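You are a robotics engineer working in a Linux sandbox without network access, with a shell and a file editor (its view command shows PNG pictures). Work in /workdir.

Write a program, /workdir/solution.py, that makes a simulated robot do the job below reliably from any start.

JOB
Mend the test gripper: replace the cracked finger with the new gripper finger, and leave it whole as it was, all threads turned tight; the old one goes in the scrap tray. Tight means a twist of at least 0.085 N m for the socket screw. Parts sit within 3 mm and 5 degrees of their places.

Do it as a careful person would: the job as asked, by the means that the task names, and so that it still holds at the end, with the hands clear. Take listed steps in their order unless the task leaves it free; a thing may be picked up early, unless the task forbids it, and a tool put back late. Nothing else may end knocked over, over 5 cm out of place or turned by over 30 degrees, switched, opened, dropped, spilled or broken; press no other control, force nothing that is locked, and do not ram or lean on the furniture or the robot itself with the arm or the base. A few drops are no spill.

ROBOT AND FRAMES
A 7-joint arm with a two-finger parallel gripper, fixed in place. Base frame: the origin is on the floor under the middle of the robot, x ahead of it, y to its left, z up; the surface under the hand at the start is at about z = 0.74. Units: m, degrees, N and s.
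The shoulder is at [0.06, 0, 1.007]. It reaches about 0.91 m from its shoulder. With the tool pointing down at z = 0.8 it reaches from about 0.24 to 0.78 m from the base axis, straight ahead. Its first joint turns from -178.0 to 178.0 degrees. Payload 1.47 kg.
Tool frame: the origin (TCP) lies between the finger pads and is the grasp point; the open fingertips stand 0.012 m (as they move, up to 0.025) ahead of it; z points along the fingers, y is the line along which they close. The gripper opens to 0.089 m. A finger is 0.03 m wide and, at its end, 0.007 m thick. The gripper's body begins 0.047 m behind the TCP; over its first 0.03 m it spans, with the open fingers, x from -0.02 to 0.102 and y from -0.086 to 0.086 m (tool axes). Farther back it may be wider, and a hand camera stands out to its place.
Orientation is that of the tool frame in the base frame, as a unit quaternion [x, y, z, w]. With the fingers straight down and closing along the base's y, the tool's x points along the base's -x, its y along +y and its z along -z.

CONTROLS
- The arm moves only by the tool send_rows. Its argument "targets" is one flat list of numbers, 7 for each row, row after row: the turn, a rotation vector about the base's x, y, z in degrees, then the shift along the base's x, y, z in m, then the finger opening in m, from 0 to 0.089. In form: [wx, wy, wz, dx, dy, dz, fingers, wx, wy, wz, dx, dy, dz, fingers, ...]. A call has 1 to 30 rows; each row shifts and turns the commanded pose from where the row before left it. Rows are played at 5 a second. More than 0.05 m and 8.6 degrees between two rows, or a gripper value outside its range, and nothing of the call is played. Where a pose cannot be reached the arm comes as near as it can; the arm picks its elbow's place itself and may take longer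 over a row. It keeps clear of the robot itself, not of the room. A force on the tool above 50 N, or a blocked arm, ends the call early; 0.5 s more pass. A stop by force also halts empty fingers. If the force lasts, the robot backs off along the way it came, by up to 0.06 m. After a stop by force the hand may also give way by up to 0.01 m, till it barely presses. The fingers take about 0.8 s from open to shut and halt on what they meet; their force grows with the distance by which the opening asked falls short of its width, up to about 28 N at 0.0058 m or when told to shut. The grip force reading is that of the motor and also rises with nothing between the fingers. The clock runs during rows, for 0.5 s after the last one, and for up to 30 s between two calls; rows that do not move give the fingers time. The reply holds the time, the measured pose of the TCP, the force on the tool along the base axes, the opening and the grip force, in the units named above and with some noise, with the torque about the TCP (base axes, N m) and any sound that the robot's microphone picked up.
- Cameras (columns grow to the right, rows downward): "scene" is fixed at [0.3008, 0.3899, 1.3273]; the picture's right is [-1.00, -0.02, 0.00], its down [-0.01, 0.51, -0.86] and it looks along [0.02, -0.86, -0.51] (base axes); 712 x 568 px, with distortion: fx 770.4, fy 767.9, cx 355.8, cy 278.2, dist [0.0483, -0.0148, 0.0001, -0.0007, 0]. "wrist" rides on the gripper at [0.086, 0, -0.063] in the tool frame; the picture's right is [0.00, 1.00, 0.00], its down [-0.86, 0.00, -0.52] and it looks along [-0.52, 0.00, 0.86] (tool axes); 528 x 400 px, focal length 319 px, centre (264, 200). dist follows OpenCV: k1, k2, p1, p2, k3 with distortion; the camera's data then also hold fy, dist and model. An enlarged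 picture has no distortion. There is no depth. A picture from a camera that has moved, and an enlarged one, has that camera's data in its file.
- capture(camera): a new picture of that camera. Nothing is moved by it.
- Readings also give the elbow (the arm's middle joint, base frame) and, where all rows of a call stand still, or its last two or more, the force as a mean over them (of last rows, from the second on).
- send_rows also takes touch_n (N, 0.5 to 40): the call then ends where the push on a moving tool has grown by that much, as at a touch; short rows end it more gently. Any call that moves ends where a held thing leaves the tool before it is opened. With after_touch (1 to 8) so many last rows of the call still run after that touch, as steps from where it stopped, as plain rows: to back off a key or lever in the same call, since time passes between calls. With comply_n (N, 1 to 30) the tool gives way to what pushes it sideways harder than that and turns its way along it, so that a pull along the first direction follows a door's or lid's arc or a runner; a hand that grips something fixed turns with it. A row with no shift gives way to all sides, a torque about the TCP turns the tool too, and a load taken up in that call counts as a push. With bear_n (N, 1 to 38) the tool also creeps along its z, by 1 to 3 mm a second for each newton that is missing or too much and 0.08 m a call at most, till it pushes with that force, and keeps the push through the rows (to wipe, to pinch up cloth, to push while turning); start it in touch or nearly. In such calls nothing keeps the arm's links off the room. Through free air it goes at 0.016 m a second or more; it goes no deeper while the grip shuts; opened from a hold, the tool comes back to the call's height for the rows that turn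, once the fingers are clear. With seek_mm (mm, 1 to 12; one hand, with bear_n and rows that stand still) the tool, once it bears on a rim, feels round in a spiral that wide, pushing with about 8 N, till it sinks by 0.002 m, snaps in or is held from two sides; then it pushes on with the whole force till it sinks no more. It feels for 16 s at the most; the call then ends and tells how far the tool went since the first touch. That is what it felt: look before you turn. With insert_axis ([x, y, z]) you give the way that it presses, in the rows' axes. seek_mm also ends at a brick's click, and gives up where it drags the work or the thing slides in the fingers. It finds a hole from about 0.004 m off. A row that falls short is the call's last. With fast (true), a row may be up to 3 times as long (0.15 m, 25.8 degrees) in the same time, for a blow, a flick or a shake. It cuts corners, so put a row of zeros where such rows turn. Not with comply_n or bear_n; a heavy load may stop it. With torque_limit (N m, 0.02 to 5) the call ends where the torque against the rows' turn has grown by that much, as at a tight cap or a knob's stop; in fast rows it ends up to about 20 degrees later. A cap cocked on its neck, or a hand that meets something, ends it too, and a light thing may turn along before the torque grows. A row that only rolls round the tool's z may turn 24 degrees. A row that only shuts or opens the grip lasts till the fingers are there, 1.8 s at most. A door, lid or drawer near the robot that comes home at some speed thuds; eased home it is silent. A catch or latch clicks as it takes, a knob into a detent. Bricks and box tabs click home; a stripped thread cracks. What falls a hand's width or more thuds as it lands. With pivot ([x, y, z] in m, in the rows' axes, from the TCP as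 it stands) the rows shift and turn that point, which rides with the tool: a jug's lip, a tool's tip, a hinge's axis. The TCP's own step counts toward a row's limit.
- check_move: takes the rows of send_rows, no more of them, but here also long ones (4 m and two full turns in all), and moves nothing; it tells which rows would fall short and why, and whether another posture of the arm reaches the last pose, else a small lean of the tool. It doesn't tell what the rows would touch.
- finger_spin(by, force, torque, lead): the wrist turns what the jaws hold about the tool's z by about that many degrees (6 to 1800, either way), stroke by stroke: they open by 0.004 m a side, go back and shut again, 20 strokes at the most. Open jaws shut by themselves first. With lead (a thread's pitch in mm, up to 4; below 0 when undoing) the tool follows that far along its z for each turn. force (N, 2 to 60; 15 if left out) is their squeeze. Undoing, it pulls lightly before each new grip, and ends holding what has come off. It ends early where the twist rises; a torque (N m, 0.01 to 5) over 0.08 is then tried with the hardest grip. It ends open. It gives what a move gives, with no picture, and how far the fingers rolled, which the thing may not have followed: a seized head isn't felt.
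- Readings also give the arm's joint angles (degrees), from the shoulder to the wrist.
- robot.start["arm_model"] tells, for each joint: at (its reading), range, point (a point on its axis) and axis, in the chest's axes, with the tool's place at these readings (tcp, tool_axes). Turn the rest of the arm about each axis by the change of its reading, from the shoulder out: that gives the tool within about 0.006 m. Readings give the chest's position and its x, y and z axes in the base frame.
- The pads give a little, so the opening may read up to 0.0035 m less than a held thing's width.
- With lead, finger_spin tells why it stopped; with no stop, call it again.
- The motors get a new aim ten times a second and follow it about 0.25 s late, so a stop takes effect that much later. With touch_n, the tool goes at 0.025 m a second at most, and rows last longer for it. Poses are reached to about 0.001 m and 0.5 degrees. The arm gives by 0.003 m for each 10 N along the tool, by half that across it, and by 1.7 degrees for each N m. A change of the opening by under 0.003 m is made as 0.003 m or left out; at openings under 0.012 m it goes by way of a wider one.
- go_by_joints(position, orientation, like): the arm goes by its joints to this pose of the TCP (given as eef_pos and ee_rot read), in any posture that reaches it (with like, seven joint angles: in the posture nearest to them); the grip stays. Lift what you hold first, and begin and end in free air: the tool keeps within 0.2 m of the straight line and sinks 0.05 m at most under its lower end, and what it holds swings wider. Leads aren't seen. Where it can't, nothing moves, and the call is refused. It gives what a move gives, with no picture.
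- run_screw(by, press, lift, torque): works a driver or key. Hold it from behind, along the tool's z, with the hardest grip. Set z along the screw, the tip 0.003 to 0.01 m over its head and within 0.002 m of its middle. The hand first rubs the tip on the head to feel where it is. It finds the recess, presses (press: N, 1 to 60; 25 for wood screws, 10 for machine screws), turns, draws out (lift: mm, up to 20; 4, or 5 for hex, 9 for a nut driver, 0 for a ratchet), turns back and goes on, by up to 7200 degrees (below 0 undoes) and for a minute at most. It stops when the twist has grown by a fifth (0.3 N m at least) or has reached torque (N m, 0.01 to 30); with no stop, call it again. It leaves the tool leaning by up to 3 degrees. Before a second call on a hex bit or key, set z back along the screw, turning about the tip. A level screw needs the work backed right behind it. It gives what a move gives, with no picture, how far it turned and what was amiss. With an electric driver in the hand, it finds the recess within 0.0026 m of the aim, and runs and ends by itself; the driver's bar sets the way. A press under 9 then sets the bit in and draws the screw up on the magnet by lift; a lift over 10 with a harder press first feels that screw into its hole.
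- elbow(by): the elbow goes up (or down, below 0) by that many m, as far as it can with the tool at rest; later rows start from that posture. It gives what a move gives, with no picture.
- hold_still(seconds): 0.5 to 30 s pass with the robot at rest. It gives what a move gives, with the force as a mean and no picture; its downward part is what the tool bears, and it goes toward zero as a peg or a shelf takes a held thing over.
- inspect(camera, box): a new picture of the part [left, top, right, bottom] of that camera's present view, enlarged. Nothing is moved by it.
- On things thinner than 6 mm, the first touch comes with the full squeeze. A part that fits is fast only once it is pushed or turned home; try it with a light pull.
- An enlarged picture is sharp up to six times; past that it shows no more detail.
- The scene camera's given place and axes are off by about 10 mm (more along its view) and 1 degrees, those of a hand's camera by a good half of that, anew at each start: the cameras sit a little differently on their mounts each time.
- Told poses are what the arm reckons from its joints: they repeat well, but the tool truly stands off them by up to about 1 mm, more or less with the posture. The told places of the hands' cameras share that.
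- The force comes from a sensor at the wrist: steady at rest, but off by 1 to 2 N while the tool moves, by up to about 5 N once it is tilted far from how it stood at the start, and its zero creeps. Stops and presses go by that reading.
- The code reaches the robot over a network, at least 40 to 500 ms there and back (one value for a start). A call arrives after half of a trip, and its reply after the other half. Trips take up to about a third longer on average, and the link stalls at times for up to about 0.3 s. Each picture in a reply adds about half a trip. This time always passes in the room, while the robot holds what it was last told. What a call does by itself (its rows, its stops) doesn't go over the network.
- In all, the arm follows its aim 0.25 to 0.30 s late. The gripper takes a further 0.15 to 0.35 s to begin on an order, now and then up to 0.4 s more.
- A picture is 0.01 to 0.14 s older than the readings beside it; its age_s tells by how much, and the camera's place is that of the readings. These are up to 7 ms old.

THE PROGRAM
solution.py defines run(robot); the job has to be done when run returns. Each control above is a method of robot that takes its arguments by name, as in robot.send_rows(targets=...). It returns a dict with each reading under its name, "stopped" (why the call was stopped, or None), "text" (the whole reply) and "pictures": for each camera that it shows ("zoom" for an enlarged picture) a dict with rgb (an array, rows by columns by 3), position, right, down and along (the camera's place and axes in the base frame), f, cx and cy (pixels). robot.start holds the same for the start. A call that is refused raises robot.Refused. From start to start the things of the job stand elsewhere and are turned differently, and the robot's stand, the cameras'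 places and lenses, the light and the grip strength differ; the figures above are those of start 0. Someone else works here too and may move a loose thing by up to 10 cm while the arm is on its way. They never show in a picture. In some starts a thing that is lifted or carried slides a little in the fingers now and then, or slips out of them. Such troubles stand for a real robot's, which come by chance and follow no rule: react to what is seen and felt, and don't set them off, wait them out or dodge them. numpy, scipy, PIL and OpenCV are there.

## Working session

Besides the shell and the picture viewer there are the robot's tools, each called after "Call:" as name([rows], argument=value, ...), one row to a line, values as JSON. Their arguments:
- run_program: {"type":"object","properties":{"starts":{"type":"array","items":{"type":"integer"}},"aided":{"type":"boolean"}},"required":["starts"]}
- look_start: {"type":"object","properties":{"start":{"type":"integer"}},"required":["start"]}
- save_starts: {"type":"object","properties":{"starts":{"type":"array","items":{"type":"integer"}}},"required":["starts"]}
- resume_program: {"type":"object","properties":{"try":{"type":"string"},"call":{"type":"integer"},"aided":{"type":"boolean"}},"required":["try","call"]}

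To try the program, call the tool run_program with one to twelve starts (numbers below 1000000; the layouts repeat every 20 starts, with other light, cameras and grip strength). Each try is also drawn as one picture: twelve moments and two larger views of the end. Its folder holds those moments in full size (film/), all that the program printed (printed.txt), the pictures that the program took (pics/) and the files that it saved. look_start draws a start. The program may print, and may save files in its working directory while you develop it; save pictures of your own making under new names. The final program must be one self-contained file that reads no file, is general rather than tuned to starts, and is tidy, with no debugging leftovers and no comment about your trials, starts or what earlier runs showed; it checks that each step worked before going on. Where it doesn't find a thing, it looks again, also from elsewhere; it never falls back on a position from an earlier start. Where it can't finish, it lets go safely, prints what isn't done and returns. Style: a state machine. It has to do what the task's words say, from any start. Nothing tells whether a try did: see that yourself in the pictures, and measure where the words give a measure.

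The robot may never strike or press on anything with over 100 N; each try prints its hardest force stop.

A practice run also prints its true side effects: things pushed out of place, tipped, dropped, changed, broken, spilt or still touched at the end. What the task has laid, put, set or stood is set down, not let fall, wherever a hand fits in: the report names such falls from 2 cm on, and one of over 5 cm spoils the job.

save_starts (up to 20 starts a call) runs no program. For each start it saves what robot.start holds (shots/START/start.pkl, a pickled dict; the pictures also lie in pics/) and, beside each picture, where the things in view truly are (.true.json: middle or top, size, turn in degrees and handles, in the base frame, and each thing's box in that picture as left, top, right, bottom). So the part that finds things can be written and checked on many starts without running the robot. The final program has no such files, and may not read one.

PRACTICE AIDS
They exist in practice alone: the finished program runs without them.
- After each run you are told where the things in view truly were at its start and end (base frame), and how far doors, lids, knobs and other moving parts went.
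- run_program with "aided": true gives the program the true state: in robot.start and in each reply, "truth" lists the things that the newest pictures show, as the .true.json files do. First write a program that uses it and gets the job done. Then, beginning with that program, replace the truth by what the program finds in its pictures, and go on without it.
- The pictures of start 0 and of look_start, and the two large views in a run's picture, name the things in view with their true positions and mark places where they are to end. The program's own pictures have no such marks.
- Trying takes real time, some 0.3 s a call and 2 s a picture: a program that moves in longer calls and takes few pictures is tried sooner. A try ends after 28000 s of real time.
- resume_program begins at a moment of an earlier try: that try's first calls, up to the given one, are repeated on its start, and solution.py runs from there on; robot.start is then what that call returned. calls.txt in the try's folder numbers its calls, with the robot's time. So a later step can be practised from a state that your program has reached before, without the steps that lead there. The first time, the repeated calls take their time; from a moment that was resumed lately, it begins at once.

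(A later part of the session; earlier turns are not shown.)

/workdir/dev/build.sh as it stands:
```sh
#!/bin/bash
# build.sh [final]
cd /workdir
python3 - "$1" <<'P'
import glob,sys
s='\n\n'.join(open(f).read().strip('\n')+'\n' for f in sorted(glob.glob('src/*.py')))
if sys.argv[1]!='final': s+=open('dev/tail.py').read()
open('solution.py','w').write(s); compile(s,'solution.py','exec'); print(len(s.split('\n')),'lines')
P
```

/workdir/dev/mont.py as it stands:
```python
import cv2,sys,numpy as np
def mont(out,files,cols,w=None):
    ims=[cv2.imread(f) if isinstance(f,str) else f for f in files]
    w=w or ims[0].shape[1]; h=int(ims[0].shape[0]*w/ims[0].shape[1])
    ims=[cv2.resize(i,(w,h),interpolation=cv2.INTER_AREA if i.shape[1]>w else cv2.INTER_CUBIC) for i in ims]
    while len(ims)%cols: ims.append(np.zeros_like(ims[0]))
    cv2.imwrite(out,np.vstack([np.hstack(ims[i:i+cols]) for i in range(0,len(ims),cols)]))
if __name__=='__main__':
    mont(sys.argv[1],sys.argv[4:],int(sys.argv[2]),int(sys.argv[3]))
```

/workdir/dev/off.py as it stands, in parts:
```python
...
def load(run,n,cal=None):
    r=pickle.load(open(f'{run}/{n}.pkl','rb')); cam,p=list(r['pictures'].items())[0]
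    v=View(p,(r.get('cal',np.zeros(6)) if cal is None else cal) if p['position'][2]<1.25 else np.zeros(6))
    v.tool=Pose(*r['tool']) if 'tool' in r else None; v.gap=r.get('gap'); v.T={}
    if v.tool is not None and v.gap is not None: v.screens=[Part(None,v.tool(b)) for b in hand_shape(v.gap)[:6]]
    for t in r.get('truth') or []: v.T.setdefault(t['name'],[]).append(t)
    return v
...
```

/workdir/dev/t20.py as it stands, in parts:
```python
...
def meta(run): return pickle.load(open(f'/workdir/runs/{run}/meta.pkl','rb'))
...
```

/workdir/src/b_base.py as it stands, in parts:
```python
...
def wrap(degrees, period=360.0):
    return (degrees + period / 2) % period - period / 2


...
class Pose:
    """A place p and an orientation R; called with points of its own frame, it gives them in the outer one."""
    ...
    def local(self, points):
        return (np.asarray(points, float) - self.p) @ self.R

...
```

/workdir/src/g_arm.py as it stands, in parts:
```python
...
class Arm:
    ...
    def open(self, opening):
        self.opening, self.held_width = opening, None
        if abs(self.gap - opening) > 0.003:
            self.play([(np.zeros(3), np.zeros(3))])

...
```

```bash
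cd /workdir; cat src/i_key.py dev/rec.py dev/tail.py
```

```text
# ---------------------------------------------------------------- working the screws with the key

UNDO, DO_UP = 1, -1     # senses of turning, anticlockwise from above


class Driver:
    """Turns a screw stroke by stroke. Between strokes the key stands in the socket while the hand swings back."""

    def __init__(self, work, screw, sense):
        self.work, self.arm, self.screw, self.sense = work, work.arm, screw, sense
        self.top = screw.pose(0, 0, SCREW_LENGTH)
        self.turned = 0.0

    def socket(self):
        """Where the key's tip should be by now."""
        top = np.clip(self.top[2] + self.sense * self.turned / 360 * PITCH, SEAT, SEAT + FREE)
        return np.array([*self.top[:2], top - SOCKET])

    def key_yaw(self, offset):
        """The key's heading when the tool heads some degrees off straight out."""
        return self.arm.bearing(self.top) + offset - self.work.hold.yaw

    def offsets(self):
        """The ends of the longest run of tool headings at which the key can stand upright on the screw."""
        fits, runs = self.work.fitting(HANDLE_WIDTH), [[]]
        for offset in range(-150, 151, 15):
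            if fits(self.work.tool_for(Pose.flat(self.top, self.key_yaw(offset)))):
                runs[-1].append(offset)
            else:
                runs.append([])
        run = max(runs, key=len)
        if len(run) < 6:
            raise Trouble("there is no room to turn the key")
        return run[0], run[-1]

    def aim(self, yaw):
        """Brings the tip over the screw, and measures the head from there."""
        work = self.work
        work.travel(work.tool_for(Pose.flat(self.top + HOVER * UP, yaw)))
        guess = Pose(self.top - SCREW_LENGTH * UP, np.eye(3))
        screw, share = fit_shape([work.look(self.top, 0.04)], screw_shape()[:1], lambda d: guess.shifted([*d, 0]), 2, 0.002)
        if share > 0.6:
            self.top = screw(0, 0, SCREW_LENGTH)

    def swing(self, degrees):
        """Turns the key about its tip while pressing it down; tells whether the twist rose."""
        pivot = self.work.held_pose().p - self.arm.pose.p
        return self.arm.twist(degrees, 7.5, bear_n=4, insert_axis=[0, 0, -1], pivot=pivot.tolist(), torque_limit=0.12)

    def feel(self, low, high):
        """Presses the key on and turns it to and fro, until it has sunk in and drives; gives how deep it is."""
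        def room(way):
            return min(high + self.arm.wrist if way > 0 else -self.arm.wrist - low, self.arm.wrist_room(way))

        self.arm.play([(np.zeros(3), np.zeros(3))] * 4, bear_n=4, insert_axis=[0, 0, -1])
        way, depth = DO_UP if room(DO_UP) > 75 else UNDO, 0.0
        for _ in range(6):
            way, sunk = way if room(way) > 30 else -way, depth > 0.0027
            stiff = self.swing(way * min(40 if sunk else 75, room(way)))
            depth = self.top[2] - self.work.held_pose().p[2]
            if stiff or sunk or not 0.0006 < depth < 0.0054:
                break
        return depth

    def enter(self):
        """Sets the key into the socket."""
        work, (low, high) = self.work, self.offsets()
        yaw = self.key_yaw(np.clip(-self.arm.wrist, low, high))
        if not work.gauged:
            work.gauge_key(yaw)
        work.gauged = False
        self.aim(yaw)
        for hop in HOPS[:7]:
            work.settle(Pose.flat(self.top + 0.7 * hop + 0.008 * UP, work.held_pose().yaw))
            depth = self.feel(low, high)
            if 0.0027 < depth < 0.0054:
                return
            self.arm.shift(0.012 * UP)
            if not -0.001 < depth < 0.0027:
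                break
        raise Trouble(f"the key did not go into {self.screw.name}")

    def let_go(self):
        """Leaves the key standing and raises the hand clear of it."""
        self.work.let_go(self.work.held_pose(), OPEN)
        self.arm.move(Pose(self.socket() + (KEY_LENGTH + 0.03) * UP, tool_down(self.arm.pose.yaw)))

    def regrip(self, skew):
        """Takes hold of the handle as far back as the wrist goes; the closing jaws may turn it by up to `skew`."""
        work, arm, sense = self.work, self.arm, self.sense
        self.let_go()

        def swing_back():
            room = arm.wrist_room(-sense)
            ahead = (sense * (arm.pose.yaw - work.key.pose.yaw) - room) % 180
            back = room if ahead <= skew else room - (180 - ahead)
            if abs(back) > 3:
                arm.twist(-sense * back, 24)

        swing_back()
        key = work.see_standing_key(self.socket(), SOCKET)
        leaning = not standing(key, 3.5)
        skew = 4 if leaning else skew
        swing_back()
        upright = Pose.flat(self.socket(), key.yaw + wrap(arm.pose.yaw - key.yaw, 180))
        if leaning:
            grip = key_grip(key, wrap(arm.pose.yaw - upright.yaw))
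            arm.move(grip.nudged([0, 0, 0, 0, 0, -0.03]), grip, step=0.01)
            work.grasp(work.key, HANDLE_WIDTH)
            arm.move(work.tool_for(upright), step=0.004)
        else:
            arm.move(Pose(self.socket() + KEY_LENGTH * UP, tool_down(arm.pose.yaw)), step=0.015)
            work.key.pose = upright.nudged([0, -key.R[2, 0], 0, 0, 0, 0])
            work.grasp(work.key, HANDLE_WIDTH)
        self.turned += sense * wrap(upright.yaw - key.yaw)

    def stroke(self, degrees, per_row, limit):
        """Turns by so much at most, as far as the wrist goes; tells whether the twist rose by `limit` before."""
        wrist, degrees = self.arm.wrist, min(degrees, self.arm.wrist_room(self.sense))
        stiff = self.arm.twist(self.sense * degrees, per_row, bear_n=3, torque_limit=limit)
        self.turned += abs(self.arm.wrist - wrist) * self.arm.gearing
        self.screw.pose = Pose(self.socket() + (SOCKET - SCREW_LENGTH) * UP, self.screw.pose.R)
        return stiff

    def undo(self):
        """Runs the screw out. A free screw would not hold the key up, so the last stroke begins well before that."""
        needed = max(400, (SEAT + FREE - self.top[2]) / PITCH * 360 + 50)
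        while self.turned < needed:
            self.regrip(26)
            room = self.arm.wrist_room(UNDO)
            if self.stroke(max(20, room - 180) if 0 < needed - self.turned - room < 180 else room, 24, 0.6):
                raise Trouble(f"{self.screw.name} does not turn")

    def do_up(self):
        """Runs the screw in, more gently near its seat, and then pulls it tight."""
        brisk = (self.top[2] - SEAT) / PITCH * 360 - 450
        while self.turned < brisk + 1800:
            early = self.turned < brisk
            self.regrip(26 if early else 4)
            if self.stroke(360, 24 if early else 12, 0.12):
                for _ in range(8):
                    if abs(self.arm.torque[2]) < TIGHT and self.arm.wrist_room(self.sense) > 0:
                        self.arm.twist(self.sense * 4, 4)
                if abs(self.arm.torque[2]) >= TIGHT:
                    self.arm.twist(-self.sense * 6, 6)
                    return
        raise Trouble(f"{self.screw.name} does not come tight")

    def withdraw(self):
        self.arm.shift(0.015 * UP, step=0.005)
        self.work.gauged = True
# recovery planning coverage: rec.py kind count layouts...
src=open('/workdir/dev/dry.py').read().rsplit('for n in',1)[0]; exec(src)
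import copy
from multiprocessing import Pool
kind,count=sys.argv[1],int(sys.argv[2])
def exact(things,but):
    solids=[s for t in things if t is not but and t.pose is not None for s in t.solids(t.pose)]
    return lambda pts: any(((pts@s.walls[:,:3].T+s.walls[:,3]).max(1)<-0.0003).any() for s in solids)
def one(n):
    rnd=np.random.default_rng(n); out=[]
    j,bot=dry(n,{'key':'take_screw','screw':'take_screw','old':'take_old','new':'take_new'}[kind])
    thing={'key':j.key,'screw':j.screws[FRONT],'old':j.old,'new':j.new}[kind]
    saved=[(t,t.pose,t.place,t.shape) for t in j.things]; P0=bot.P
    for i in range(count):
        for t,pose,place,shape in saved: t.pose,t.place,t.shape=pose,place,shape
        j.held=j.arm.held_width=None; bot.P=P0; j.arm.note(bot.reply()); bot.bad=[]
        if kind=='screw' and i%2: thing=j.screws[REAR]; j.screws[FRONT].place='new finger'; j.screws[FRONT].pose=None; j.new.shape=finger_shape('blue',[FRONT])
        elif kind=='screw': thing=j.screws[FRONT]
        goal={'key':j.block.pose.p,'screw':j.new.pose.p,'old':j.tray.pose.p,'new':j.new.pose.p}[kind]; hit=exact(j.things,thing)
        while True:
            p=j.frame.p+rnd.uniform(0,1)*(goal-j.frame.p)+rnd.normal(0,0.035,3)*[1,1,0]
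            if not j.beside(p): p[2]+=0.006
            roll={'key':[90],'screw':[81,81,81,180]}.get(kind,[0,0,90,-90,180]); pose=thing.lying(p,rnd.uniform(-180,180),rnd.choice(roll))
            pts=pose(cloud([q.corners for q in thing.shape]))
            if not hit(pts) and j.frame.local(pts)[:,0].min()>-0.23: break
        thing.pose,thing.place=pose,'unknown'; seq=[]; state=j.plan; where=np.round(j.frame.local(pose((thing.corners.min(0)+thing.corners.max(0))/2))*1000).astype(int).tolist(); t0=time.time()
        try:
            while state.__name__ in('plan','check_thing','fetch_stray','stow_key','insert_screw','scrap_old','turn_new') and len(seq)<12:
                bot.tag=state.__name__; state=state()
                if bot.tag not in('plan','check_thing'): seq.append(bot.tag[:5])
            res='ok' if len(seq)<12 else 'loop'
        except Trouble as e: res=f'{bot.tag} {e}'
        out.append((res,len(seq),len(bot.bad),f"{n} {where} y{wrap(pose.yaw-j.frame.yaw):.0f} up{np.round(pose.R[2],1).tolist()} {seq} {res} {bot.bad[:1]}",time.time()-t0))
    return out
with Pool(8) as pool: R=sum(pool.map(one,list(map(int,sys.argv[3:])) or range(20)),[])
print(kind,Counter(r[0] for r in R),Counter(r[1] for r in R if r[0]=='ok'),'bad',sum(r[2]>0 for r in R),'tmax %.0f'%max(r[4] for r in R))
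for r in [r for r in R if r[0]!='ok' or r[2]][:int(__import__('os').environ.get('N',14))]: print(r[3][:190])


# ================================================================ dev only
import json, pickle, traceback
DEV = dict(n=0, tag='', T={}, looks=[], fits=[], t=0.0)
NOTE = open('notes.txt', 'w')
def note(*a):
    NOTE.write(f"[{DEV['n']} t{DEV['t']:.0f}] " + ' '.join(str(x) for x in a) + '\n'); NOTE.flush()
def mm(v): return np.round(np.asarray(v) * 1000, 1).tolist()
class Logged:
    def __init__(s, robot):
        s._r = robot; s.start = robot.start; s.Refused = robot.Refused; s.f = open('log.jsonl', 'w')
    def __getattr__(s, name):
        fn = getattr(s._r, name)
        def call(**k):
            r = fn(**k); DEV['n'] += 1; DEV['t'] = r.get('t', DEV['t']); T = {}
            for t in r.get('truth', []) or []: T.setdefault(t['name'], []).append(t)
            DEV['T'].update(T); DEV['last'] = r
            d = {a: b for a, b in r.items() if a != 'pictures'}
            s.f.write(json.dumps({'n': DEV['n'], 'tag': DEV['tag'], 'call': name, 'args': k, 'reply': d}, default=lambda x: np.asarray(x).tolist()) + '\n'); s.f.flush()
            for l in r.get('text', '').split('\n'):
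                if 'heard' in l: note('  ', l[:80])
            return r
        return call
_look = Eye.look
def look(self, at=None, width=None):
    v = _look(self, at, width); v.n = DEV['n']; p = list(DEV['last']['pictures'].values())[0]
    DEV['looks'].append(dict(n=v.n, tag=DEV['tag'], cam={k: x for k, x in p.items() if k != 'rgb'}, cal=self.error.copy(), tool=(self.arm.pose.p, self.arm.pose.R), gap=self.arm.gap, truth=DEV['last'].get('truth'),
                             hold=(JOB.held.name, JOB.hold.p, JOB.hold.R) if JOB.held else None, frame=(JOB.frame.p, JOB.frame.R) if JOB.frame else None))
    return v
Eye.look = look
_fit = fit_shape
def fit_shape(views, parts, *a):
    pose, share = _fit(views, parts, *a)
    if not DEV.get('quiet'): keep(views, parts, pose, share)
    return pose, share
def keep(views, parts, pose, share):
    DEV['fits'].append(dict(n=DEV['n'], tag=DEV['tag'], share=share, pose=(pose.p, pose.R), px=[(v.n, np.concatenate([v.project(pose(p[v.shows(pose(p))])) for _, p, _ in outline(v, pose, parts)] + [np.zeros((0, 2))]).astype(np.float16)) for v in views]))
    DEV['share'] = share
_best = fit_best
def fit_best(views, parts, *a):
    DEV['quiet'] = True; pose, share = _best(views, parts, *a); DEV['quiet'] = False
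    keep(views, parts, pose, share); return pose, share
_free = fit_freely
def fit_freely(views, parts, *a):
    DEV['quiet'] = True; pose, share = _free(views, parts, *a); DEV['quiet'] = False
    keep(views, parts, pose, share); return pose, share
_search = search
def search(views, marks, *a, **k):
    pose, score = _search(views, marks, *a, **k); DEV['score'] = score
    if DEV['tag'] != 'check_thing' and len(views) > 1 or marks is GRIPPER_MARKS: note('  search', marks[0][0], round(score, 2))
    return pose, score
_mount = fit_mount
def fit_mount(*a):
    r = _mount(*a); note('  cal', mm(r[0]), 'worst', mm(r[2]), 'z', mm(r[1].p[2])); return r
def spy(cls, name, after=None):
    fn = getattr(cls, name)
    def call(self, *a, **k):
        r = fn(self, *a, **k)
        try: note('  ', name, after(self, r, *a) if after else '')
        except Exception as e: note('  ', name, 'spy failed', repr(e))
        return r
    setattr(cls, name, call)
def state(name):
    fn = getattr(Job, name)
    def call(self):
        DEV['tag'] = name
        if name != 'plan': note(name.upper())
        try: return fn(self)
        except Exception as e: note('!!', type(e).__name__, e, f"q{DEV.get('share', 0):.2f} s{DEV.get('score', 0):.2f}"); raise
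    call.__name__ = name; setattr(Job, name, call)
lean = lambda R: np.round(np.degrees(R[:2, 2]), 1).tolist()
def true_hold(job):
    n = {'the hex key': 'hex key', 'the new finger': 'gripper finger', 'the cracked finger': 'cracked finger'}.get(job.held.name, 'socket screw')
    if n not in DEV['T']: return ''
    c = min((np.array(t['centre']) for t in DEV['T'][n]), key=lambda c: np.linalg.norm(c - job.arm.pose.p))
    return f'true centre {mm(job.arm.pose.local(c))}'
def true_of(job, thing):
    n = {'the hex key': 'hex key', 'the new finger': 'gripper finger', 'the cracked finger': 'cracked finger'}.get(thing.name, 'socket screw')
    mid = thing.pose((thing.corners.min(0) + thing.corners.max(0)) / 2)
    if n not in DEV['T']: return f'mid {mm(job.frame.local(mid))}'
    t = min(DEV['T'][n], key=lambda t: np.linalg.norm(t['centre'] - mid))
    return f"mid {mm(job.frame.local(mid))} true {mm(job.frame.local(t['centre']))} tilt {t.get('tilt')}"
spy(Workplace, 'fit_held', lambda s, r, *a: f"{mm(r.p)} was {mm(s.hold.p)} lean {lean(r.R)} q{DEV['share']:.2f} {true_hold(s)}")
spy(Driver, 'aim', lambda s, r, *a: f"{mm(s.work.frame.local(s.top))} q{DEV['share']:.2f}")
spy(Workplace, 'probe', lambda s, r, *a: mm(r))
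spy(Workplace, 'gauge_key', lambda s, r, *a: mm(s.hold.p))
spy(Workplace, 'take', lambda s, r, t, *a: f"{t.name} hold {mm(s.hold.p)} {lean(s.hold.R)} pitch {np.degrees(np.arccos(-s.arm.pose.R[2, 2])):.0f} {true_hold(s)}")
spy(Workplace, 'spot', lambda s, r, t: f"{t.name} {mm(s.frame.local(r[0](t.fall.middle)))} y{wrap(r[0].yaw - s.frame.yaw):.0f} n{len(r)}")
spy(Workplace, 'locate', lambda s, r, t: f"{t.name} {true_of(s, t)} up {np.round(t.pose.R[2], 2).tolist()} y{wrap(t.pose.yaw - s.frame.yaw):.1f} q{DEV['share']:.2f}")
spy(Workplace, 'lay', lambda s, r, p, *a: f"{mm(s.frame.local(p.p))} y{wrap(p.yaw - s.frame.yaw):.0f}")
for n in ('key_place', 'old_place', 'new_place', 'screw_place'): spy(Job, n, lambda s, r, *a: r)
spy(Workplace, 'confirm', lambda s, r, t, *a: f"{t.name} {mm(s.frame.local(t.pose.p))} y{wrap(t.pose.yaw - s.frame.yaw):.1f} q{DEV['share']:.2f}")
spy(Workplace, 'find', lambda s, r, t, *a: f"{t.name} {mm(s.frame.local(t.pose.p))} y{wrap(t.pose.yaw - s.frame.yaw):.1f} q{[round(f['share'], 2) for f in DEV['fits'][-2:]]}")
spy(Job, 'measure_screws', lambda s, r: f"{[mm(s.frame.local(s.screws[x].pose.p) - [x, 0, 0.023]) for x in r]}  yaw {s.frame.yaw:.2f}")
spy(Workplace, 'see_standing_key', lambda s, r, *a: f"lean {lean(r.R)} s{DEV['score']:.2f} q{DEV['share']:.2f} true tilt {DEV['T'].get('hex key', [{}])[0].get('tilt')}")
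spy(Driver, 'swing', lambda s, r, *a: f"{a[0]:.0f} stiff {r} tip {mm((s.work.held_pose().p - s.top) @ s.work.frame.R)} F{s.arm.force.tolist()}")
spy(Driver, 'stroke', lambda s, r, *a: f"stiff {r} turned {s.turned:.0f} tip {mm(s.work.held_pose().p - s.socket())} F{s.arm.force.tolist()} T{s.arm.torque[2]}")
spy(Driver, 'do_up', lambda s, r: f"T{s.arm.torque[2]}")
for name in 'find_gripper calibrate survey plan take_key undo tighten unwind stow_key take_screw insert_screw take_old scrap_old turn_new take_new fit_new check_thing fetch_stray finish clear_hand'.split(): state(name)
def run(robot):
    global JOB
    JOB = Job(Logged(robot))
    try: JOB.run()
    except Exception: print(traceback.format_exc()[-330:])
    finally: pickle.dump({k: DEV[k] for k in ('looks', 'fits')}, open('meta.pkl', 'wb')); print('t', DEV['t'], 'calls', DEV['n'])
```

```bash
cd /workdir; ./dev/build.sh; ls runs | tail -30; cat dev/dry.py; cat dev/slides.py
```

```text
1996 lines
012_start16
012_start3
012_start4
012_start5
013_start3
013_start4
014_start10
014_start15
014_start3
014_start4
015_start1
015_start10
015_start11
015_start2
015_start3
015_start4
015_start5
015_start6
015_start7
015_start9
016_start0
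016_start1
016_start15
016_start17
016_start19
016_start2
016_start4
016_start5
016_start6
016_start9
# kinematic dry run: vision and touch are stubbed; checks the flow, reach and clearances for all layouts
exec(open('/workdir/dev/off.py').read())
import traceback
def truth(s):
    T={}
    for f in glob.glob(f'/workdir/shots/{s}/pics/*.true.json'):
        for t in json.load(open(f))['things']: T.setdefault(t['name'],[]).append(t)
    return T
KEYS={1:None,4:(0.1476,-0.1394,-89.7),6:(0.05,-0.16,-80),9:(0.1,-0.17,-90),10:(0.05,-0.16,-90),12:(0.05,-0.16,-90),16:(0.084,-0.163,-94),19:(0.1,-0.16,-90)}
class Bot:
    class Refused(Exception): pass
    def __init__(s,n):
        s.start=pickle.load(open(f'/workdir/shots/{n}/start.pkl','rb')); s.P=Pose(s.start['eef_pos'],Rotation.from_quat(s.start['ee_rot']).as_matrix()); s.gap=0.089; s.t=0; s.bad=[]; s.free=True; s.tq=0
    def reply(s,stop=None):
        q=s.job.arm.posture(s.P) if not s.free else None
        w=q[6] if q is not None else wrap(s.job.arm.bearing(s.P.p)-s.P.yaw)
        return {'eef_pos':s.P.p,'ee_rot':Rotation.from_matrix(s.P.R).as_quat(),'ft_force':[0,0,0],'wrist_torque':[0,0,s.tq],'finger_gap':s.gap,'joint angles':[0]*6+[w],'stopped':stop,'elbow':np.array([0.06,0,1.3]),'text':''}
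    def go_by_joints(s,position,orientation,like): s.P=Pose(position,Rotation.from_quat(orientation).as_matrix()); s.free=False; return s.reply()
    def elbow(s,by): return s.reply()
    def capture(s,camera): return {'pictures':s.start['pictures']}
    def send_rows(s,targets,pivot=None,**k):
        rows=np.reshape(targets,(-1,7)); assert 1<=len(rows)<=30; s.t+=len(rows)*0.2+1.1; j=s.job; stop=None; s.tq=0
        piv=s.P.p+pivot if pivot else None
        for r in rows:
            roll=np.linalg.norm(np.cross(r[:3],s.P.R[:,2]))<0.1 and not r[3:6].any()
            assert np.linalg.norm(r[:3])<=(24.01 if roll else 8.6) and np.linalg.norm(r[3:6])<=0.05,r
            R=Rotation.from_rotvec(r[:3],degrees=True).as_matrix(); s.P=Pose((s.P.p if piv is None else piv+R@(s.P.p-piv))+r[3:6],R@s.P.R)
            if not s.free and not roll:
                q=j.arm.posture(s.P)
                if q is None or q[5]<5 or abs(q[6])>176: s.bad.append((s.tag,np.round(j.frame.local(s.P.p),3).tolist() if j.frame else 0,None if q is None else np.round(q[4:]).tolist()))
        s.gap=rows[-1,6] or s.width
        if 'bear_n' in k and pivot: s.P=s.P.shifted(UP*(s.drv.top[2]-SOCKET-j.held_pose().p[2]+j.arm.pose.p[2]-s.P.p[2]))
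        if k.get('torque_limit')==0.12 and not pivot and s.drv.turned>1700: stop='asked'; s.tq=0.25
        return s.reply(stop)
def dry(n,upto=None):
    T=truth(n); F=true_fixture(T); bot=Bot(n); j=bot.job=Job(bot); j.gripper.pose=j.backdrop.pose=F
    t=T['gripper finger'][0]; P=Pose.flat([*t['centre'][:2],BENCH],t['yaw']+90); NF=Pose(P(0.037,-0.003,0),P.R)
    if 'hex key' in T: k=T['hex key'][0]; B=Pose.flat([*k['centre'][:2],BENCH],k['yaw']); B=Pose(B(-KEY_HOLE,0,0),B.R)
    else: B=F*Pose.flat([*KEYS[n][:2],0],KEYS[n][2])
    G=globals()
    def search(views,marks,around,*a):
        m=marks[0][0]
        if marks is GRIPPER_MARKS: return F,1
        if m=='red' and len(views)==1: return Pose.flat(around,j.key.pose.yaw),1
        return {'blue':NF,'cream':B,'red':F*Pose.flat([-0.021,0.204,0],0)}[m],1
    G['search']=search
    def fit(views,parts,place,count,*a):
        if count==2:
            g=place(np.zeros(2))
            if j.held: return g,1
            x=min(HOLES,key=lambda x:abs(F.local(g.p)[0]-x)); up=FREE*(j.screws[x].place in('free','started'))
            return along_sight(views[0].pose.p-0.018*UP,g.shifted((up-FREE/2)*UP),g.p[2]),1
        return place(np.zeros(count)),1
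    G['fit_shape']=fit; G['fit_best']=lambda v,p,pl,*a:fit(v,p,pl[len(pl)//2] if len(pl)!=27 else pl[10],*a); G['fit_mount']=lambda v,g:(np.zeros(6),g,0)
    class V: pass
    def look(at=None,width=None): v=V(); v.screens=[]; v.pose=j.eye.pose; return v
    j.eye.look=look
    grasp=j.grasp
    def g(thing,width):
        bot.width=width; grasp(thing,width)
    j.grasp=g
    j.see_held_key=lambda:None
    def gauge(yaw):
        j.travel(j.tool_for(Pose.flat(j.frame(-0.04,-0.068,0.068),yaw))); j.travel(j.tool_for(Pose.flat(j.frame(0,0,0.06),yaw)))
    j.gauge_key=gauge
    def locate(thing):
        j.spread(OPEN)
        for side in sorted((1,-1),key=lambda side:side*j.arm.wrist): j.view_from(side,thing.pose(thing.fall.middle),0.1)
    j.locate=locate
    class D(Driver0):
        def __init__(s,*a): super().__init__(*a); bot.drv=s
    G['Driver']=D; seq=[]
    state=j.find_gripper
    try:
        while state:
            if state.__name__==upto: return j,bot
            bot.tag=state.__name__; state=state()
            if bot.tag!='plan': seq.append(bot.tag)
            if bot.tag=='take_key': seq.append(f"<{np.degrees(np.arcsin(j.hold.R[0,2])):.0f},{wrap(j.arm.pose.yaw-F.yaw):.0f}>")
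            if bot.tag=='turn_new': seq.append(f"<{np.round(F.local(j.new.pose.p),2)[:2]},{wrap(j.new.pose.yaw-F.yaw):.0f}>")
            if len(seq)>60: break
    except Trouble as e: seq.append(f'!! {bot.tag} {e}')
    except Exception: print(traceback.format_exc()[-600:])
    print(n,f't{bot.t:.0f}',' '.join(x for x in seq if x[0] in '<!' or x in('finish','turn_new','give_up')),j.left_to_do(),len(bot.bad),bot.bad[:3])
Driver0=Driver
for n in map(int,sys.argv[1:]) if sys.argv[1:] else range(20): dry(n)
# lists true slides of held things
exec(open('/workdir/dev/off.py').read())
for run in sorted(glob.glob(f'/workdir/runs/{sys.argv[1]}*')):
    last=None; out=[]; t0=0; tp=0; held=0
    for l in open(run+'/log.jsonl'):
        e=json.loads(l); r=e['reply']
        if 'eef_pos' not in r: continue
        P=Pose(r['eef_pos'],Rotation.from_quat(r['ee_rot']).as_matrix()); g=r['finger_gap']; tg=e['args'].get('targets',[1]*7)
        name={16:'hex key',15:'hex key',20:'finger',10:'screw',9:'screw'}.get(round(g*1000)) if tg[-1]==0 else None
        if 'left the tool' in r['text']: out.append(f"DROP[{e['n']} {e['tag']} +{r['t']-t0:.0f}s]")
        c=[(P.local(t['centre']),t) for t in r.get('truth',[]) if name and name in t['name']]
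        if not name: last=None
        elif c:
            c,t=min(c,key=lambda c:np.linalg.norm(c[0]))
            if last is None: t0=r['t']
            elif np.linalg.norm(c-last)>0.0025 and np.linalg.norm(c)<0.1:
                rows=np.reshape(tg,(-1,7)); out.append(f"{name[-3:]}[{e['n']} +{tp-t0:.0f}..{r['t']-t0:.0f}s {np.round((c-last)*1000).astype(int)[::2]} t{t['tilt']}]")
            if np.linalg.norm(c)<0.1: last=c
        tp=r['t']
    print(run.split('/')[-1],' '.join(out))
```

```bash
cd /workdir; python3 dev/slides.py 01[456] | cut -c1-330; grep -h -A6 "Dropped" runs/016*/notes.txt | cut -c1-200 | head -60
```

```text
014_start10 key[65 +0..3s [2 0] t1] key[80 +0..3s [1 1] t0]
014_start15 key[221 +6..11s [-2  6] t1] DROP[292 fit_new +3s]
014_start3 
014_start4 key[45 +11..17s [-1  6] t3] key[87 +83..90s [-1  2] t1] key[96 +106..113s [1 5] t6] key[105 +125..131s [3 1] t6] key[144 +193..200s [2 0] t2] key[153 +207..214s [0 3] t3] key[154 +214..216s [3 6] t6]
015_start1 
015_start10 key[162 +49..56s [-2  1] t0] key[518 +66..70s [2 1] t1]
015_start11 
015_start2 key[178 +4..6s [0 4] t1] key[186 +16..20s [0 6] t0] DROP[199 stow_key +37s]
015_start3 
015_start4 key[47 +13..19s [-3 -1] t1] key[121 +24..30s [0 4] t0] key[130 +45..48s [0 7] t0] key[132 +48..55s [0 6] t0] key[142 +65..72s [-2  0] t0] key[254 +54..58s [-1  7] t3]
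015_start5 key[62 +20..22s [1 7] t0]
015_start6 
015_start7 
015_start9 key[47 +14..21s [0 3] t0] key[62 +44..51s [-1  4] t0] key[70 +67..68s [0 6] t0] key[99 +127..134s [0 5] t0] key[110 +153..160s [-1  3] t0] key[113 +163..170s [-1  7] t0] DROP[126 undo +192s]
016_start0 
016_start1 
016_start15 key[186 +2..5s [-1  3] t0]
016_start17 key[42 +4..6s [0 4] t0] key[244 +0..2s [-1  4] t4]
016_start19 key[151 +0..1s [ 5 11] t10] key[152 +1..5s [0 6] t11]
016_start2 key[141 +3..4s [1 3] t0]
016_start4 
016_start5 DROP[39 turn_new +3s]
016_start6 
016_start9 key[40 +0..2s [0 7] t2] DROP[292 fetch_stray +89s] DROP[374 insert_screw +5s]
[234 t411] !! Dropped it slipped out of the fingers q0.89 s0.95
[234 t411] CHECK_THING
[235 t413]    heard: thud
[239 t421]    locate the front screw mid [-9.2, 7.4, 33.2] true [12.8, 0.5, 38.0] tilt 0 up [-0.14, 0.97, -0.2] y-77.4 q0.84
[239 t421]    screw_place astray
[239 t421] FETCH_STRAY
[239 t421] !! Trouble the hand cannot get at the front screw q0.84 s0.95
--
[287 t541] !! Dropped it slipped out of the fingers q0.86 s0.96
[287 t541] CHECK_THING
[292 t552]    locate the rear screw mid [15.8, -4.5, 32.2] true [-115.7, 26.2, 4.0] tilt 81 up [-0.06, 0.93, 0.36] y-148.3 q0.87
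[292 t552]    screw_place astray
[292 t552] FETCH_STRAY
[292 t552] !! Trouble the hand cannot get at the rear screw q0.87 s0.96
[292 t552] FETCH_STRAY
--
[39 t68] !! Dropped it slipped out of the fingers q0.83 s0.96
[39 t68] CHECK_THING
[45 t77] !! Trouble the new finger is not where it seemed to be q0.37 s0.96
[45 t77] CHECK_THING
[49 t91]    spot the new finger [-67.3, -149.7, 14.0] y101
[53 t100] !! Trouble the new finger is not where it seemed to be q0.35 s0.53
[53 t100] CHECK_THING
--
[292 t604] !! Dropped it slipped out of the fingers q0.82 s0.67
[292 t604] CHECK_THING
[298 t615]    locate the hex key mid [-19.1, -130.9, 8.0] true [-19.0, -130.6, 8.0] tilt 90 up [-0.0, -1.0, -0.0] y-0.1 q0.80
[298 t615]    key_place astray
[298 t615] FETCH_STRAY
[307 t630]    take the hex key hold [34.4, -0.0, 50.4] [-47.2, 0.0] pitch 35 true centre [-7.9, -0.0, 21.4]
[308 t632] STOW_KEY
--
[374 t792] !! Dropped it slipped out of the fingers q0.93 s0.67
[374 t792] CHECK_THING
[379 t802]    locate the front screw mid [-17.5, 4.7, 33.7] true [13.6, 0.5, 38.0] tilt 0 up [0.02, 0.99, 0.16] y50.1 q0.74
[379 t802]    screw_place astray
[379 t802] FETCH_STRAY
[379 t802] !! Trouble the hand cannot get at the front screw q0.74 s0.67
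[379 t802] FETCH_STRAY
```

```bash
cd /workdir; ls runs/016_start2; cat runs/016_start0/notes.txt | grep -v "stroke\|see_standing\|swing" | cut -c1-170 | head -120
```

```text
calls.txt
film
film.png
log.jsonl
meta.pkl
notes.txt
pics
printed.txt
solution.py
[0 t0] FIND_GRIPPER
[1 t0]   search bench 0.78
[5 t11]   search bench 0.85
[5 t11] CALIBRATE
[21 t37]   cal [-4.6, 5.0, -4.0, 4.4, -0.5, 7.2] worst 0.2 z 792.2
[21 t37] SURVEY
[25 t45]   search red 0.91
[25 t45]    find the scrap tray [-19.6, 204.2, 0.0] y179.6 q[np.float64(0.79), np.float64(0.95)]
[25 t45]   search cream 0.87
[25 t45]    find the key's block [76.3, -175.3, 0.0] y-78.2 q[np.float64(0.95), np.float64(0.95)]
[25 t45]   search blue 0.86
[25 t45]    find the new finger [-207.1, -21.3, 0.0] y133.0 q[np.float64(0.95), np.float64(0.98)]
[29 t56] TAKE_KEY
[31 t61]    confirm the key's block [76.9, -176.9, 0.0] y-78.6 q0.73
[37 t70]    take the hex key hold [-0.3, 0.0, 93.2] [0.0, 0.0] pitch 2 true centre [0.4, 0.4, 42.2]
[38 t72] UNDO
[41 t74]    fit_held [0.6, 0.3, 93.4] was [-0.3, 0.0, 93.2] lean [-0.3, -0.0] q0.88 true centre [0.5, 0.5, 41.8]
[43 t80]    gauge_key [0.7, 0.3, 93.2]
[45 t82]    aim [-12.7, 0.4, 44.0] q0.99
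[92 t183] UNDO
[94 t185]    aim [12.7, 0.3, 44.0] q0.99
[151 t299]    take the hex key hold [-0.5, -0.0, 92.8] [0.1, 0.0] pitch 1 true centre [-0.1, 0.4, 42.1]
[152 t300] STOW_KEY
[154 t304]    confirm the key's block [76.1, -176.3, 0.0] y-78.4 q0.78
[156 t304]    fit_held [1.5, -0.1, 92.9] was [-0.5, -0.0, 92.8] lean [-1.1, 0.0] q0.86 true centre [-0.1, -0.3, 42.4]
[158 t311]    probe -27.9
[160 t314] CHECK_THING
[165 t324]    locate the hex key mid [82.5, -202.2, 55.5] true [82.5, -201.9, 57.0] tilt 0 up [-0.0, -0.02, 1.0] y11.5 q0.98
[165 t324]    key_place block
[165 t324] TAKE_SCREW
[173 t343]    measure_screws [[0.1, 0.3, 4.3], [-0.4, -0.4, 4.4]]  yaw -44.64
[178 t353]    take the front screw hold [-3.3, -0.0, 36.6] [0.3, 0.0] pitch 0 true centre [-3.5, -0.1, 26.0]
[179 t355] INSERT_SCREW
[181 t360]    confirm the new finger [-207.2, -21.7, 0.0] y132.9 q0.91
[182 t360]    fit_held [-3.0, -0.2, 36.4] was [-3.3, -0.0, 36.6] lean [3.1, 0.0] q0.81 true centre [-3.5, 0.1, 26.5]
[187 t368]    probe -12.8
[189 t371] CHECK_THING
[194 t382]    locate the front screw mid [-198.4, -31.3, 10.2] true [-198.6, -31.1, 10.0] tilt 0 up [-0.04, 0.0, 1.0] y136.0 q0.89
[194 t382]    screw_place new finger
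[194 t382] TAKE_SCREW
[202 t401]    measure_screws [[-0.4, -0.3, 3.9]]  yaw -44.64
[207 t411]    take the rear screw hold [1.6, 0.0, 37.1] [0.3, -0.0] pitch 0 true centre [2.1, 0.5, 26.0]
[208 t413] INSERT_SCREW
[210 t418]    confirm the new finger [-207.2, -21.8, 0.0] y132.8 q0.84
[211 t418]    fit_held [1.7, -0.2, 37.0] was [1.6, 0.0, 37.1] lean [3.0, -0.0] q0.83 true centre [2.5, 0.0, 25.9]
[214 t424]    probe -13.3
[216 t427] CHECK_THING
[221 t438]    locate the rear screw mid [-216.8, -11.9, 10.1] true [-216.8, -11.2, 10.0] tilt 0 up [-0.03, 0.0, 1.0] y125.5 q0.90
[221 t438]    screw_place new finger
[221 t438] TAKE_OLD
[230 t457]    take the cracked finger hold [40.9, 0.0, 28.4] [-0.0, -0.0] pitch 0 true centre [4.5, -2.5, 18.4]
[231 t458] SCRAP_OLD
[233 t462]    confirm the scrap tray [-18.4, 205.2, 0.0] y179.7 q0.65
[237 t469]    lay [18.7, 202.6, 3.0] y-0
[237 t469] CHECK_THING
[242 t479]    locate the cracked finger mid [-18.2, 204.5, 13.4] true [-17.5, 204.0, 14.0] tilt 0 up [0.0, -0.0, 1.0] y0.2 q0.93
[242 t479]    old_place tray
[242 t479] TAKE_NEW
[248 t492]    confirm the new finger [-207.4, -21.8, 0.0] y133.0 q0.80
[253 t501]    take the new finger hold [41.2, 0.0, 28.9] [-0.0, -0.0] pitch 0 true centre [4.3, -3.0, 18.9]
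[254 t502] FIT_NEW
[257 t507]    fit_held [40.0, -0.0, 30.5] was [41.2, 0.0, 28.9] lean [0.2, 0.0] q0.77 true centre [3.3, -2.6, 19.0]
[265 t525] CHECK_THING
[270 t536]    locate the new finger mid [-38.1, 2.3, 37.1] true [-37.9, 2.6, 38.0] tilt 0 up [0.0, 0.01, 1.0] y0.3 q0.77
[270 t536]    new_place channel
[270 t536] CHECK_THING
[274 t543]    locate the front screw mid [-15.4, -2.2, 38.8] true [-13.1, 0.3, 38.0] tilt 0 up [-0.27, -0.27, 0.92] y-5.1 q0.78
[274 t543]    screw_place started
[274 t543] CHECK_THING
[278 t550]    locate the rear screw mid [11.2, -1.8, 38.0] true [13.7, 0.1, 38.0] tilt 0 up [-0.18, -0.21, 0.96] y-5.4 q0.83
[278 t550]    screw_place started
[278 t550] TAKE_KEY
[282 t560]    measure_screws [[0.0, -0.0, 4.3], [-0.1, -0.2, 4.4]]  yaw -44.64
[284 t564]    confirm the key's block [76.8, -176.8, 0.0] y-78.5 q0.72
[290 t574]    take the hex key hold [-0.0, 0.0, 93.2] [-0.2, -0.0] pitch 1 true centre [-0.2, 0.3, 42.2]
[291 t575] TIGHTEN
[294 t578]    fit_held [1.2, 0.3, 93.3] was [-0.0, 0.0, 93.2] lean [-0.9, -0.0] q0.92 true centre [0.0, 0.6, 41.9]
[296 t584]    gauge_key [1.2, 0.3, 93.4]
[298 t585]    aim [-12.9, -0.0, 48.3] q0.94
[345 t675]    do_up T0.0
[346 t677] TIGHTEN
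[348 t678]    aim [12.7, -0.1, 48.4] q0.90
[392 t768]    do_up T0.0
[402 t783]    take the hex key hold [-0.6, 0.0, 93.4] [0.1, -0.0] pitch 2 true centre [-0.3, 0.1, 42.7]
[403 t785] STOW_KEY
[405 t788]    confirm the key's block [77.1, -176.3, 0.0] y-78.5 q0.70
[407 t788]    fit_held [0.1, 0.1, 93.4] was [-0.6, 0.0, 93.4] lean [-0.4, -0.0] q0.86 true centre [-0.1, 0.3, 41.9]
[411 t797]    probe -28.4
[413 t800] CHECK_THING
[418 t808]    locate the hex key mid [82.3, -203.8, 55.9] true [81.8, -202.6, 57.0] tilt 0 up [0.01, -0.03, 1.0] y11.6 q0.96
[418 t808]    key_place block
[418 t808] FINISH
[422 t819]    measure_screws [[-0.0, 0.1, -0.6], [-0.1, -0.0, -0.6]]  yaw -44.64
[422 t819] CLEAR_HAND
```

```bash
cd /workdir; cat dev/off.py | head -50; cat > dev/drops.py <<'E'
# where dropped things went
exec(open('/workdir/dev/off.py').read())
for run in sorted(glob.glob(f'/workdir/runs/{sys.argv[1]}*')):
    L=[json.loads(l) for l in open(run+'/log.jsonl')]
    m=pickle.load(open(run+'/meta.pkl','rb')); fr=[l['frame'] for l in m['looks'] if l['frame']]
    if not fr: continue
    F=Pose(*fr[-1])
    for i,e in enumerate(L):
        r=e['reply']
        if 'left the tool' in r.get('text',''):
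            print(run[-12:],e['n'],e['tag'],'tcp',np.round(F.local(r['eef_pos'])*1000),r['text'][:0])
            seen={}
            for e2 in L[i+1:i+25]:
                for t in e2['reply'].get('truth',[]) or []:
                    if t['name'] in('socket screw','hex key','gripper finger'): seen[(t['name'],tuple(np.round(F.local(t['centre'])*200)))]=(e2['n'],t['name'],np.round(F.local(t['centre'])*1000).tolist(),t.get('tilt'),round(wrap(t['yaw']-F.yaw)))
            for v in seen.values(): print('    ',v)
E
python3 dev/drops.py 016
```

```text
# offline helpers
import glob,sys,pickle,json,time
for f in sorted(glob.glob('/workdir/src/*.py')): exec(open(f).read())
sys.path.insert(0,'/workdir/dev')
from mont import mont
def true_fixture(T):
    cf=T['cracked finger'][0]; yaw=cf['yaw']+90; f=Pose.flat([*cf['centre'][:2],BENCH],yaw)
    return Pose.flat(f(0.037,-0.003,0),yaw)
def load(run,n,cal=None):
    r=pickle.load(open(f'{run}/{n}.pkl','rb')); cam,p=list(r['pictures'].items())[0]
    v=View(p,(r.get('cal',np.zeros(6)) if cal is None else cal) if p['position'][2]<1.25 else np.zeros(6))
    v.tool=Pose(*r['tool']) if 'tool' in r else None; v.gap=r.get('gap'); v.T={}
    if v.tool is not None and v.gap is not None: v.screens=[Part(None,v.tool(b)) for b in hand_shape(v.gap)[:6]]
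    for t in r.get('truth') or []: v.T.setdefault(t['name'],[]).append(t)
    return v
def draw(v,pose=None,parts=(),k=2,hand=False):
    im=cv2.resize(np.clip(v.rgb[:,:,::-1],0,255).astype(np.uint8),None,fx=k,fy=k,interpolation=cv2.INTER_CUBIC)
    if pose is not None:
        for look,pts,n in outline(v,pose,parts):
            for q in v.project(pose(pts)) if len(pts) else []: cv2.circle(im,tuple(int(round((c+0.5)*k-0.5)) for c in q),1,(0,255,255),-1)
    for h in v.screens if hand else []: cv2.polylines(im,[np.int32((cv2.convexHull(np.float32(v.project(h.corners)))+0.5)*k)],True,(255,0,255),1)
    return im
s/016_start5 39 turn_new tcp [-107. -173.   72.] 
     (63, 'gripper finger', [-84.0, -163.0, 10.0], 0, -175)
     (63, 'socket screw', [13.0, 2.0, 33.0], 0, -90)
     (63, 'socket screw', [-13.0, 1.0, 33.0], 0, -90)
     (63, 'hex key', [-0.0, -167.0, 57.0], 2, -86)
s/016_start9 292 fetch_stray tcp [ -19. -124.   46.] 
     (316, 'gripper finger', [-139.0, -158.0, 10.0], 0, 143)
     (316, 'socket screw', [14.0, 1.0, 38.0], 0, 81)
     (316, 'socket screw', [-13.0, 0.0, 38.0], 0, -73)
     (307, 'hex key', [-19.0, -131.0, 8.0], 90, 81)
     (308, 'hex key', [-19.0, -131.0, 23.0], 90, 36)
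     (309, 'hex key', [23.0, -147.0, 76.0], 62, -111)
     (312, 'hex key', [63.0, -176.0, 94.0], 7, -112)
     (311, 'hex key', [62.0, -176.0, 94.0], 7, -112)
     (316, 'hex key', [64.0, -175.0, 86.0], 7, -112)
     (315, 'hex key', [62.0, -178.0, 85.0], 7, -112)
s/016_start9 374 insert_screw tcp [-138. -125.   72.] 
     (381, 'gripper finger', [-139.0, -158.0, 10.0], 0, 142)
     (381, 'socket screw', [14.0, 1.0, 38.0], 0, 81)
     (381, 'socket screw', [-119.0, -90.0, 4.0], 81, -24)
     (381, 'hex key', [63.0, -174.0, 57.0], 0, -81)
```

```bash
cd /workdir; grep -l "slipped" runs/016*/notes.txt; cat dev/lg.py | head -30; W=230 python3 dev/lg.py runs/016_start2 231 236;  W=230 python3 dev/lg.py runs/016_start15 284 289; W=230 python3 dev/lg.py runs/016_start17 284 289
```

```text
runs/016_start15/notes.txt
runs/016_start2/notes.txt
runs/016_start5/notes.txt
runs/016_start9/notes.txt
import json,sys,numpy as np
from scipy.spatial.transform import Rotation as Rot
run=sys.argv[1]; a,b=int(sys.argv[2]),int(sys.argv[3]); names=sys.argv[4:] 
for l in open(f'/workdir/runs/{run}/log.jsonl'):
    e=json.loads(l); r=e['reply']
    if not a<=e['n']<=b or 'eef_pos' not in r: continue
    R=Rot.from_quat(r['ee_rot']).as_matrix(); p=np.array(r['eef_pos'])
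    opt={k:v for k,v in e['args'].items() if k not in('targets','position','orientation','like')}
    s=f"{e['n']} {e['tag'][:12]} t{r['t']} r{len(e['args'].get('targets',[]))//7} {' '.join(f'{k[:4]}={v}' for k,v in opt.items())} p{np.round(p*1000,1).tolist()} y{np.degrees(np.arctan2(R[1,0],R[0,0])):.0f} F{r['ft_force']} T{r['wrist_torque']} g{r['finger_gap']*1000:.1f}"
    for t in r.get('truth',[]):
        for n in names:
            if n=='q': continue
            if n.lstrip('@') in t['name']:
                c=np.array(t['centre']); s+=f" |{t['name'][:5]} {np.round(((c-p)@R if n[0]=='@' else c)*1000).astype(int).tolist()} y{t['yaw']:.0f} t{t['tilt']}"
    if 'q' in names: s+=' q'+str(r['joint angles'])
    odd=[x for x in r['text'].split('\n') if not x.startswith(('t:','eef_pos','ee_rot','ft_force','mean force','wrist_torque','finger_gap','grip_force','joint angles','elbow','joints allow','chest'))]
    print(s,' '.join(odd)[:int(__import__('os').environ.get('W',90))])Traceback (most recent call last):
  File "/workdir/dev/lg.py", line 4, in <module>
    for l in open(f'/workdir/runs/{run}/log.jsonl'):
             ~~~~^^^^^^^^^^^^^^^^^^^^^^^^^^^^^^^^^^
FileNotFoundError: [Errno 2] No such file or directory: '/workdir/runs/runs/016_start2/log.jsonl'
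Traceback (most recent call last):
  File "/workdir/dev/lg.py", line 4, in <module>
    for l in open(f'/workdir/runs/{run}/log.jsonl'):
             ~~~~^^^^^^^^^^^^^^^^^^^^^^^^^^^^^^^^^^
FileNotFoundError: [Errno 2] No such file or directory: '/workdir/runs/runs/016_start15/log.jsonl'
Traceback (most recent call last):
  File "/workdir/dev/lg.py", line 4, in <module>
    for l in open(f'/workdir/runs/{run}/log.jsonl'):
             ~~~~^^^^^^^^^^^^^^^^^^^^^^^^^^^^^^^^^^
FileNotFoundError: [Errno 2] No such file or directory: '/workdir/runs/runs/016_start17/log.jsonl'
```

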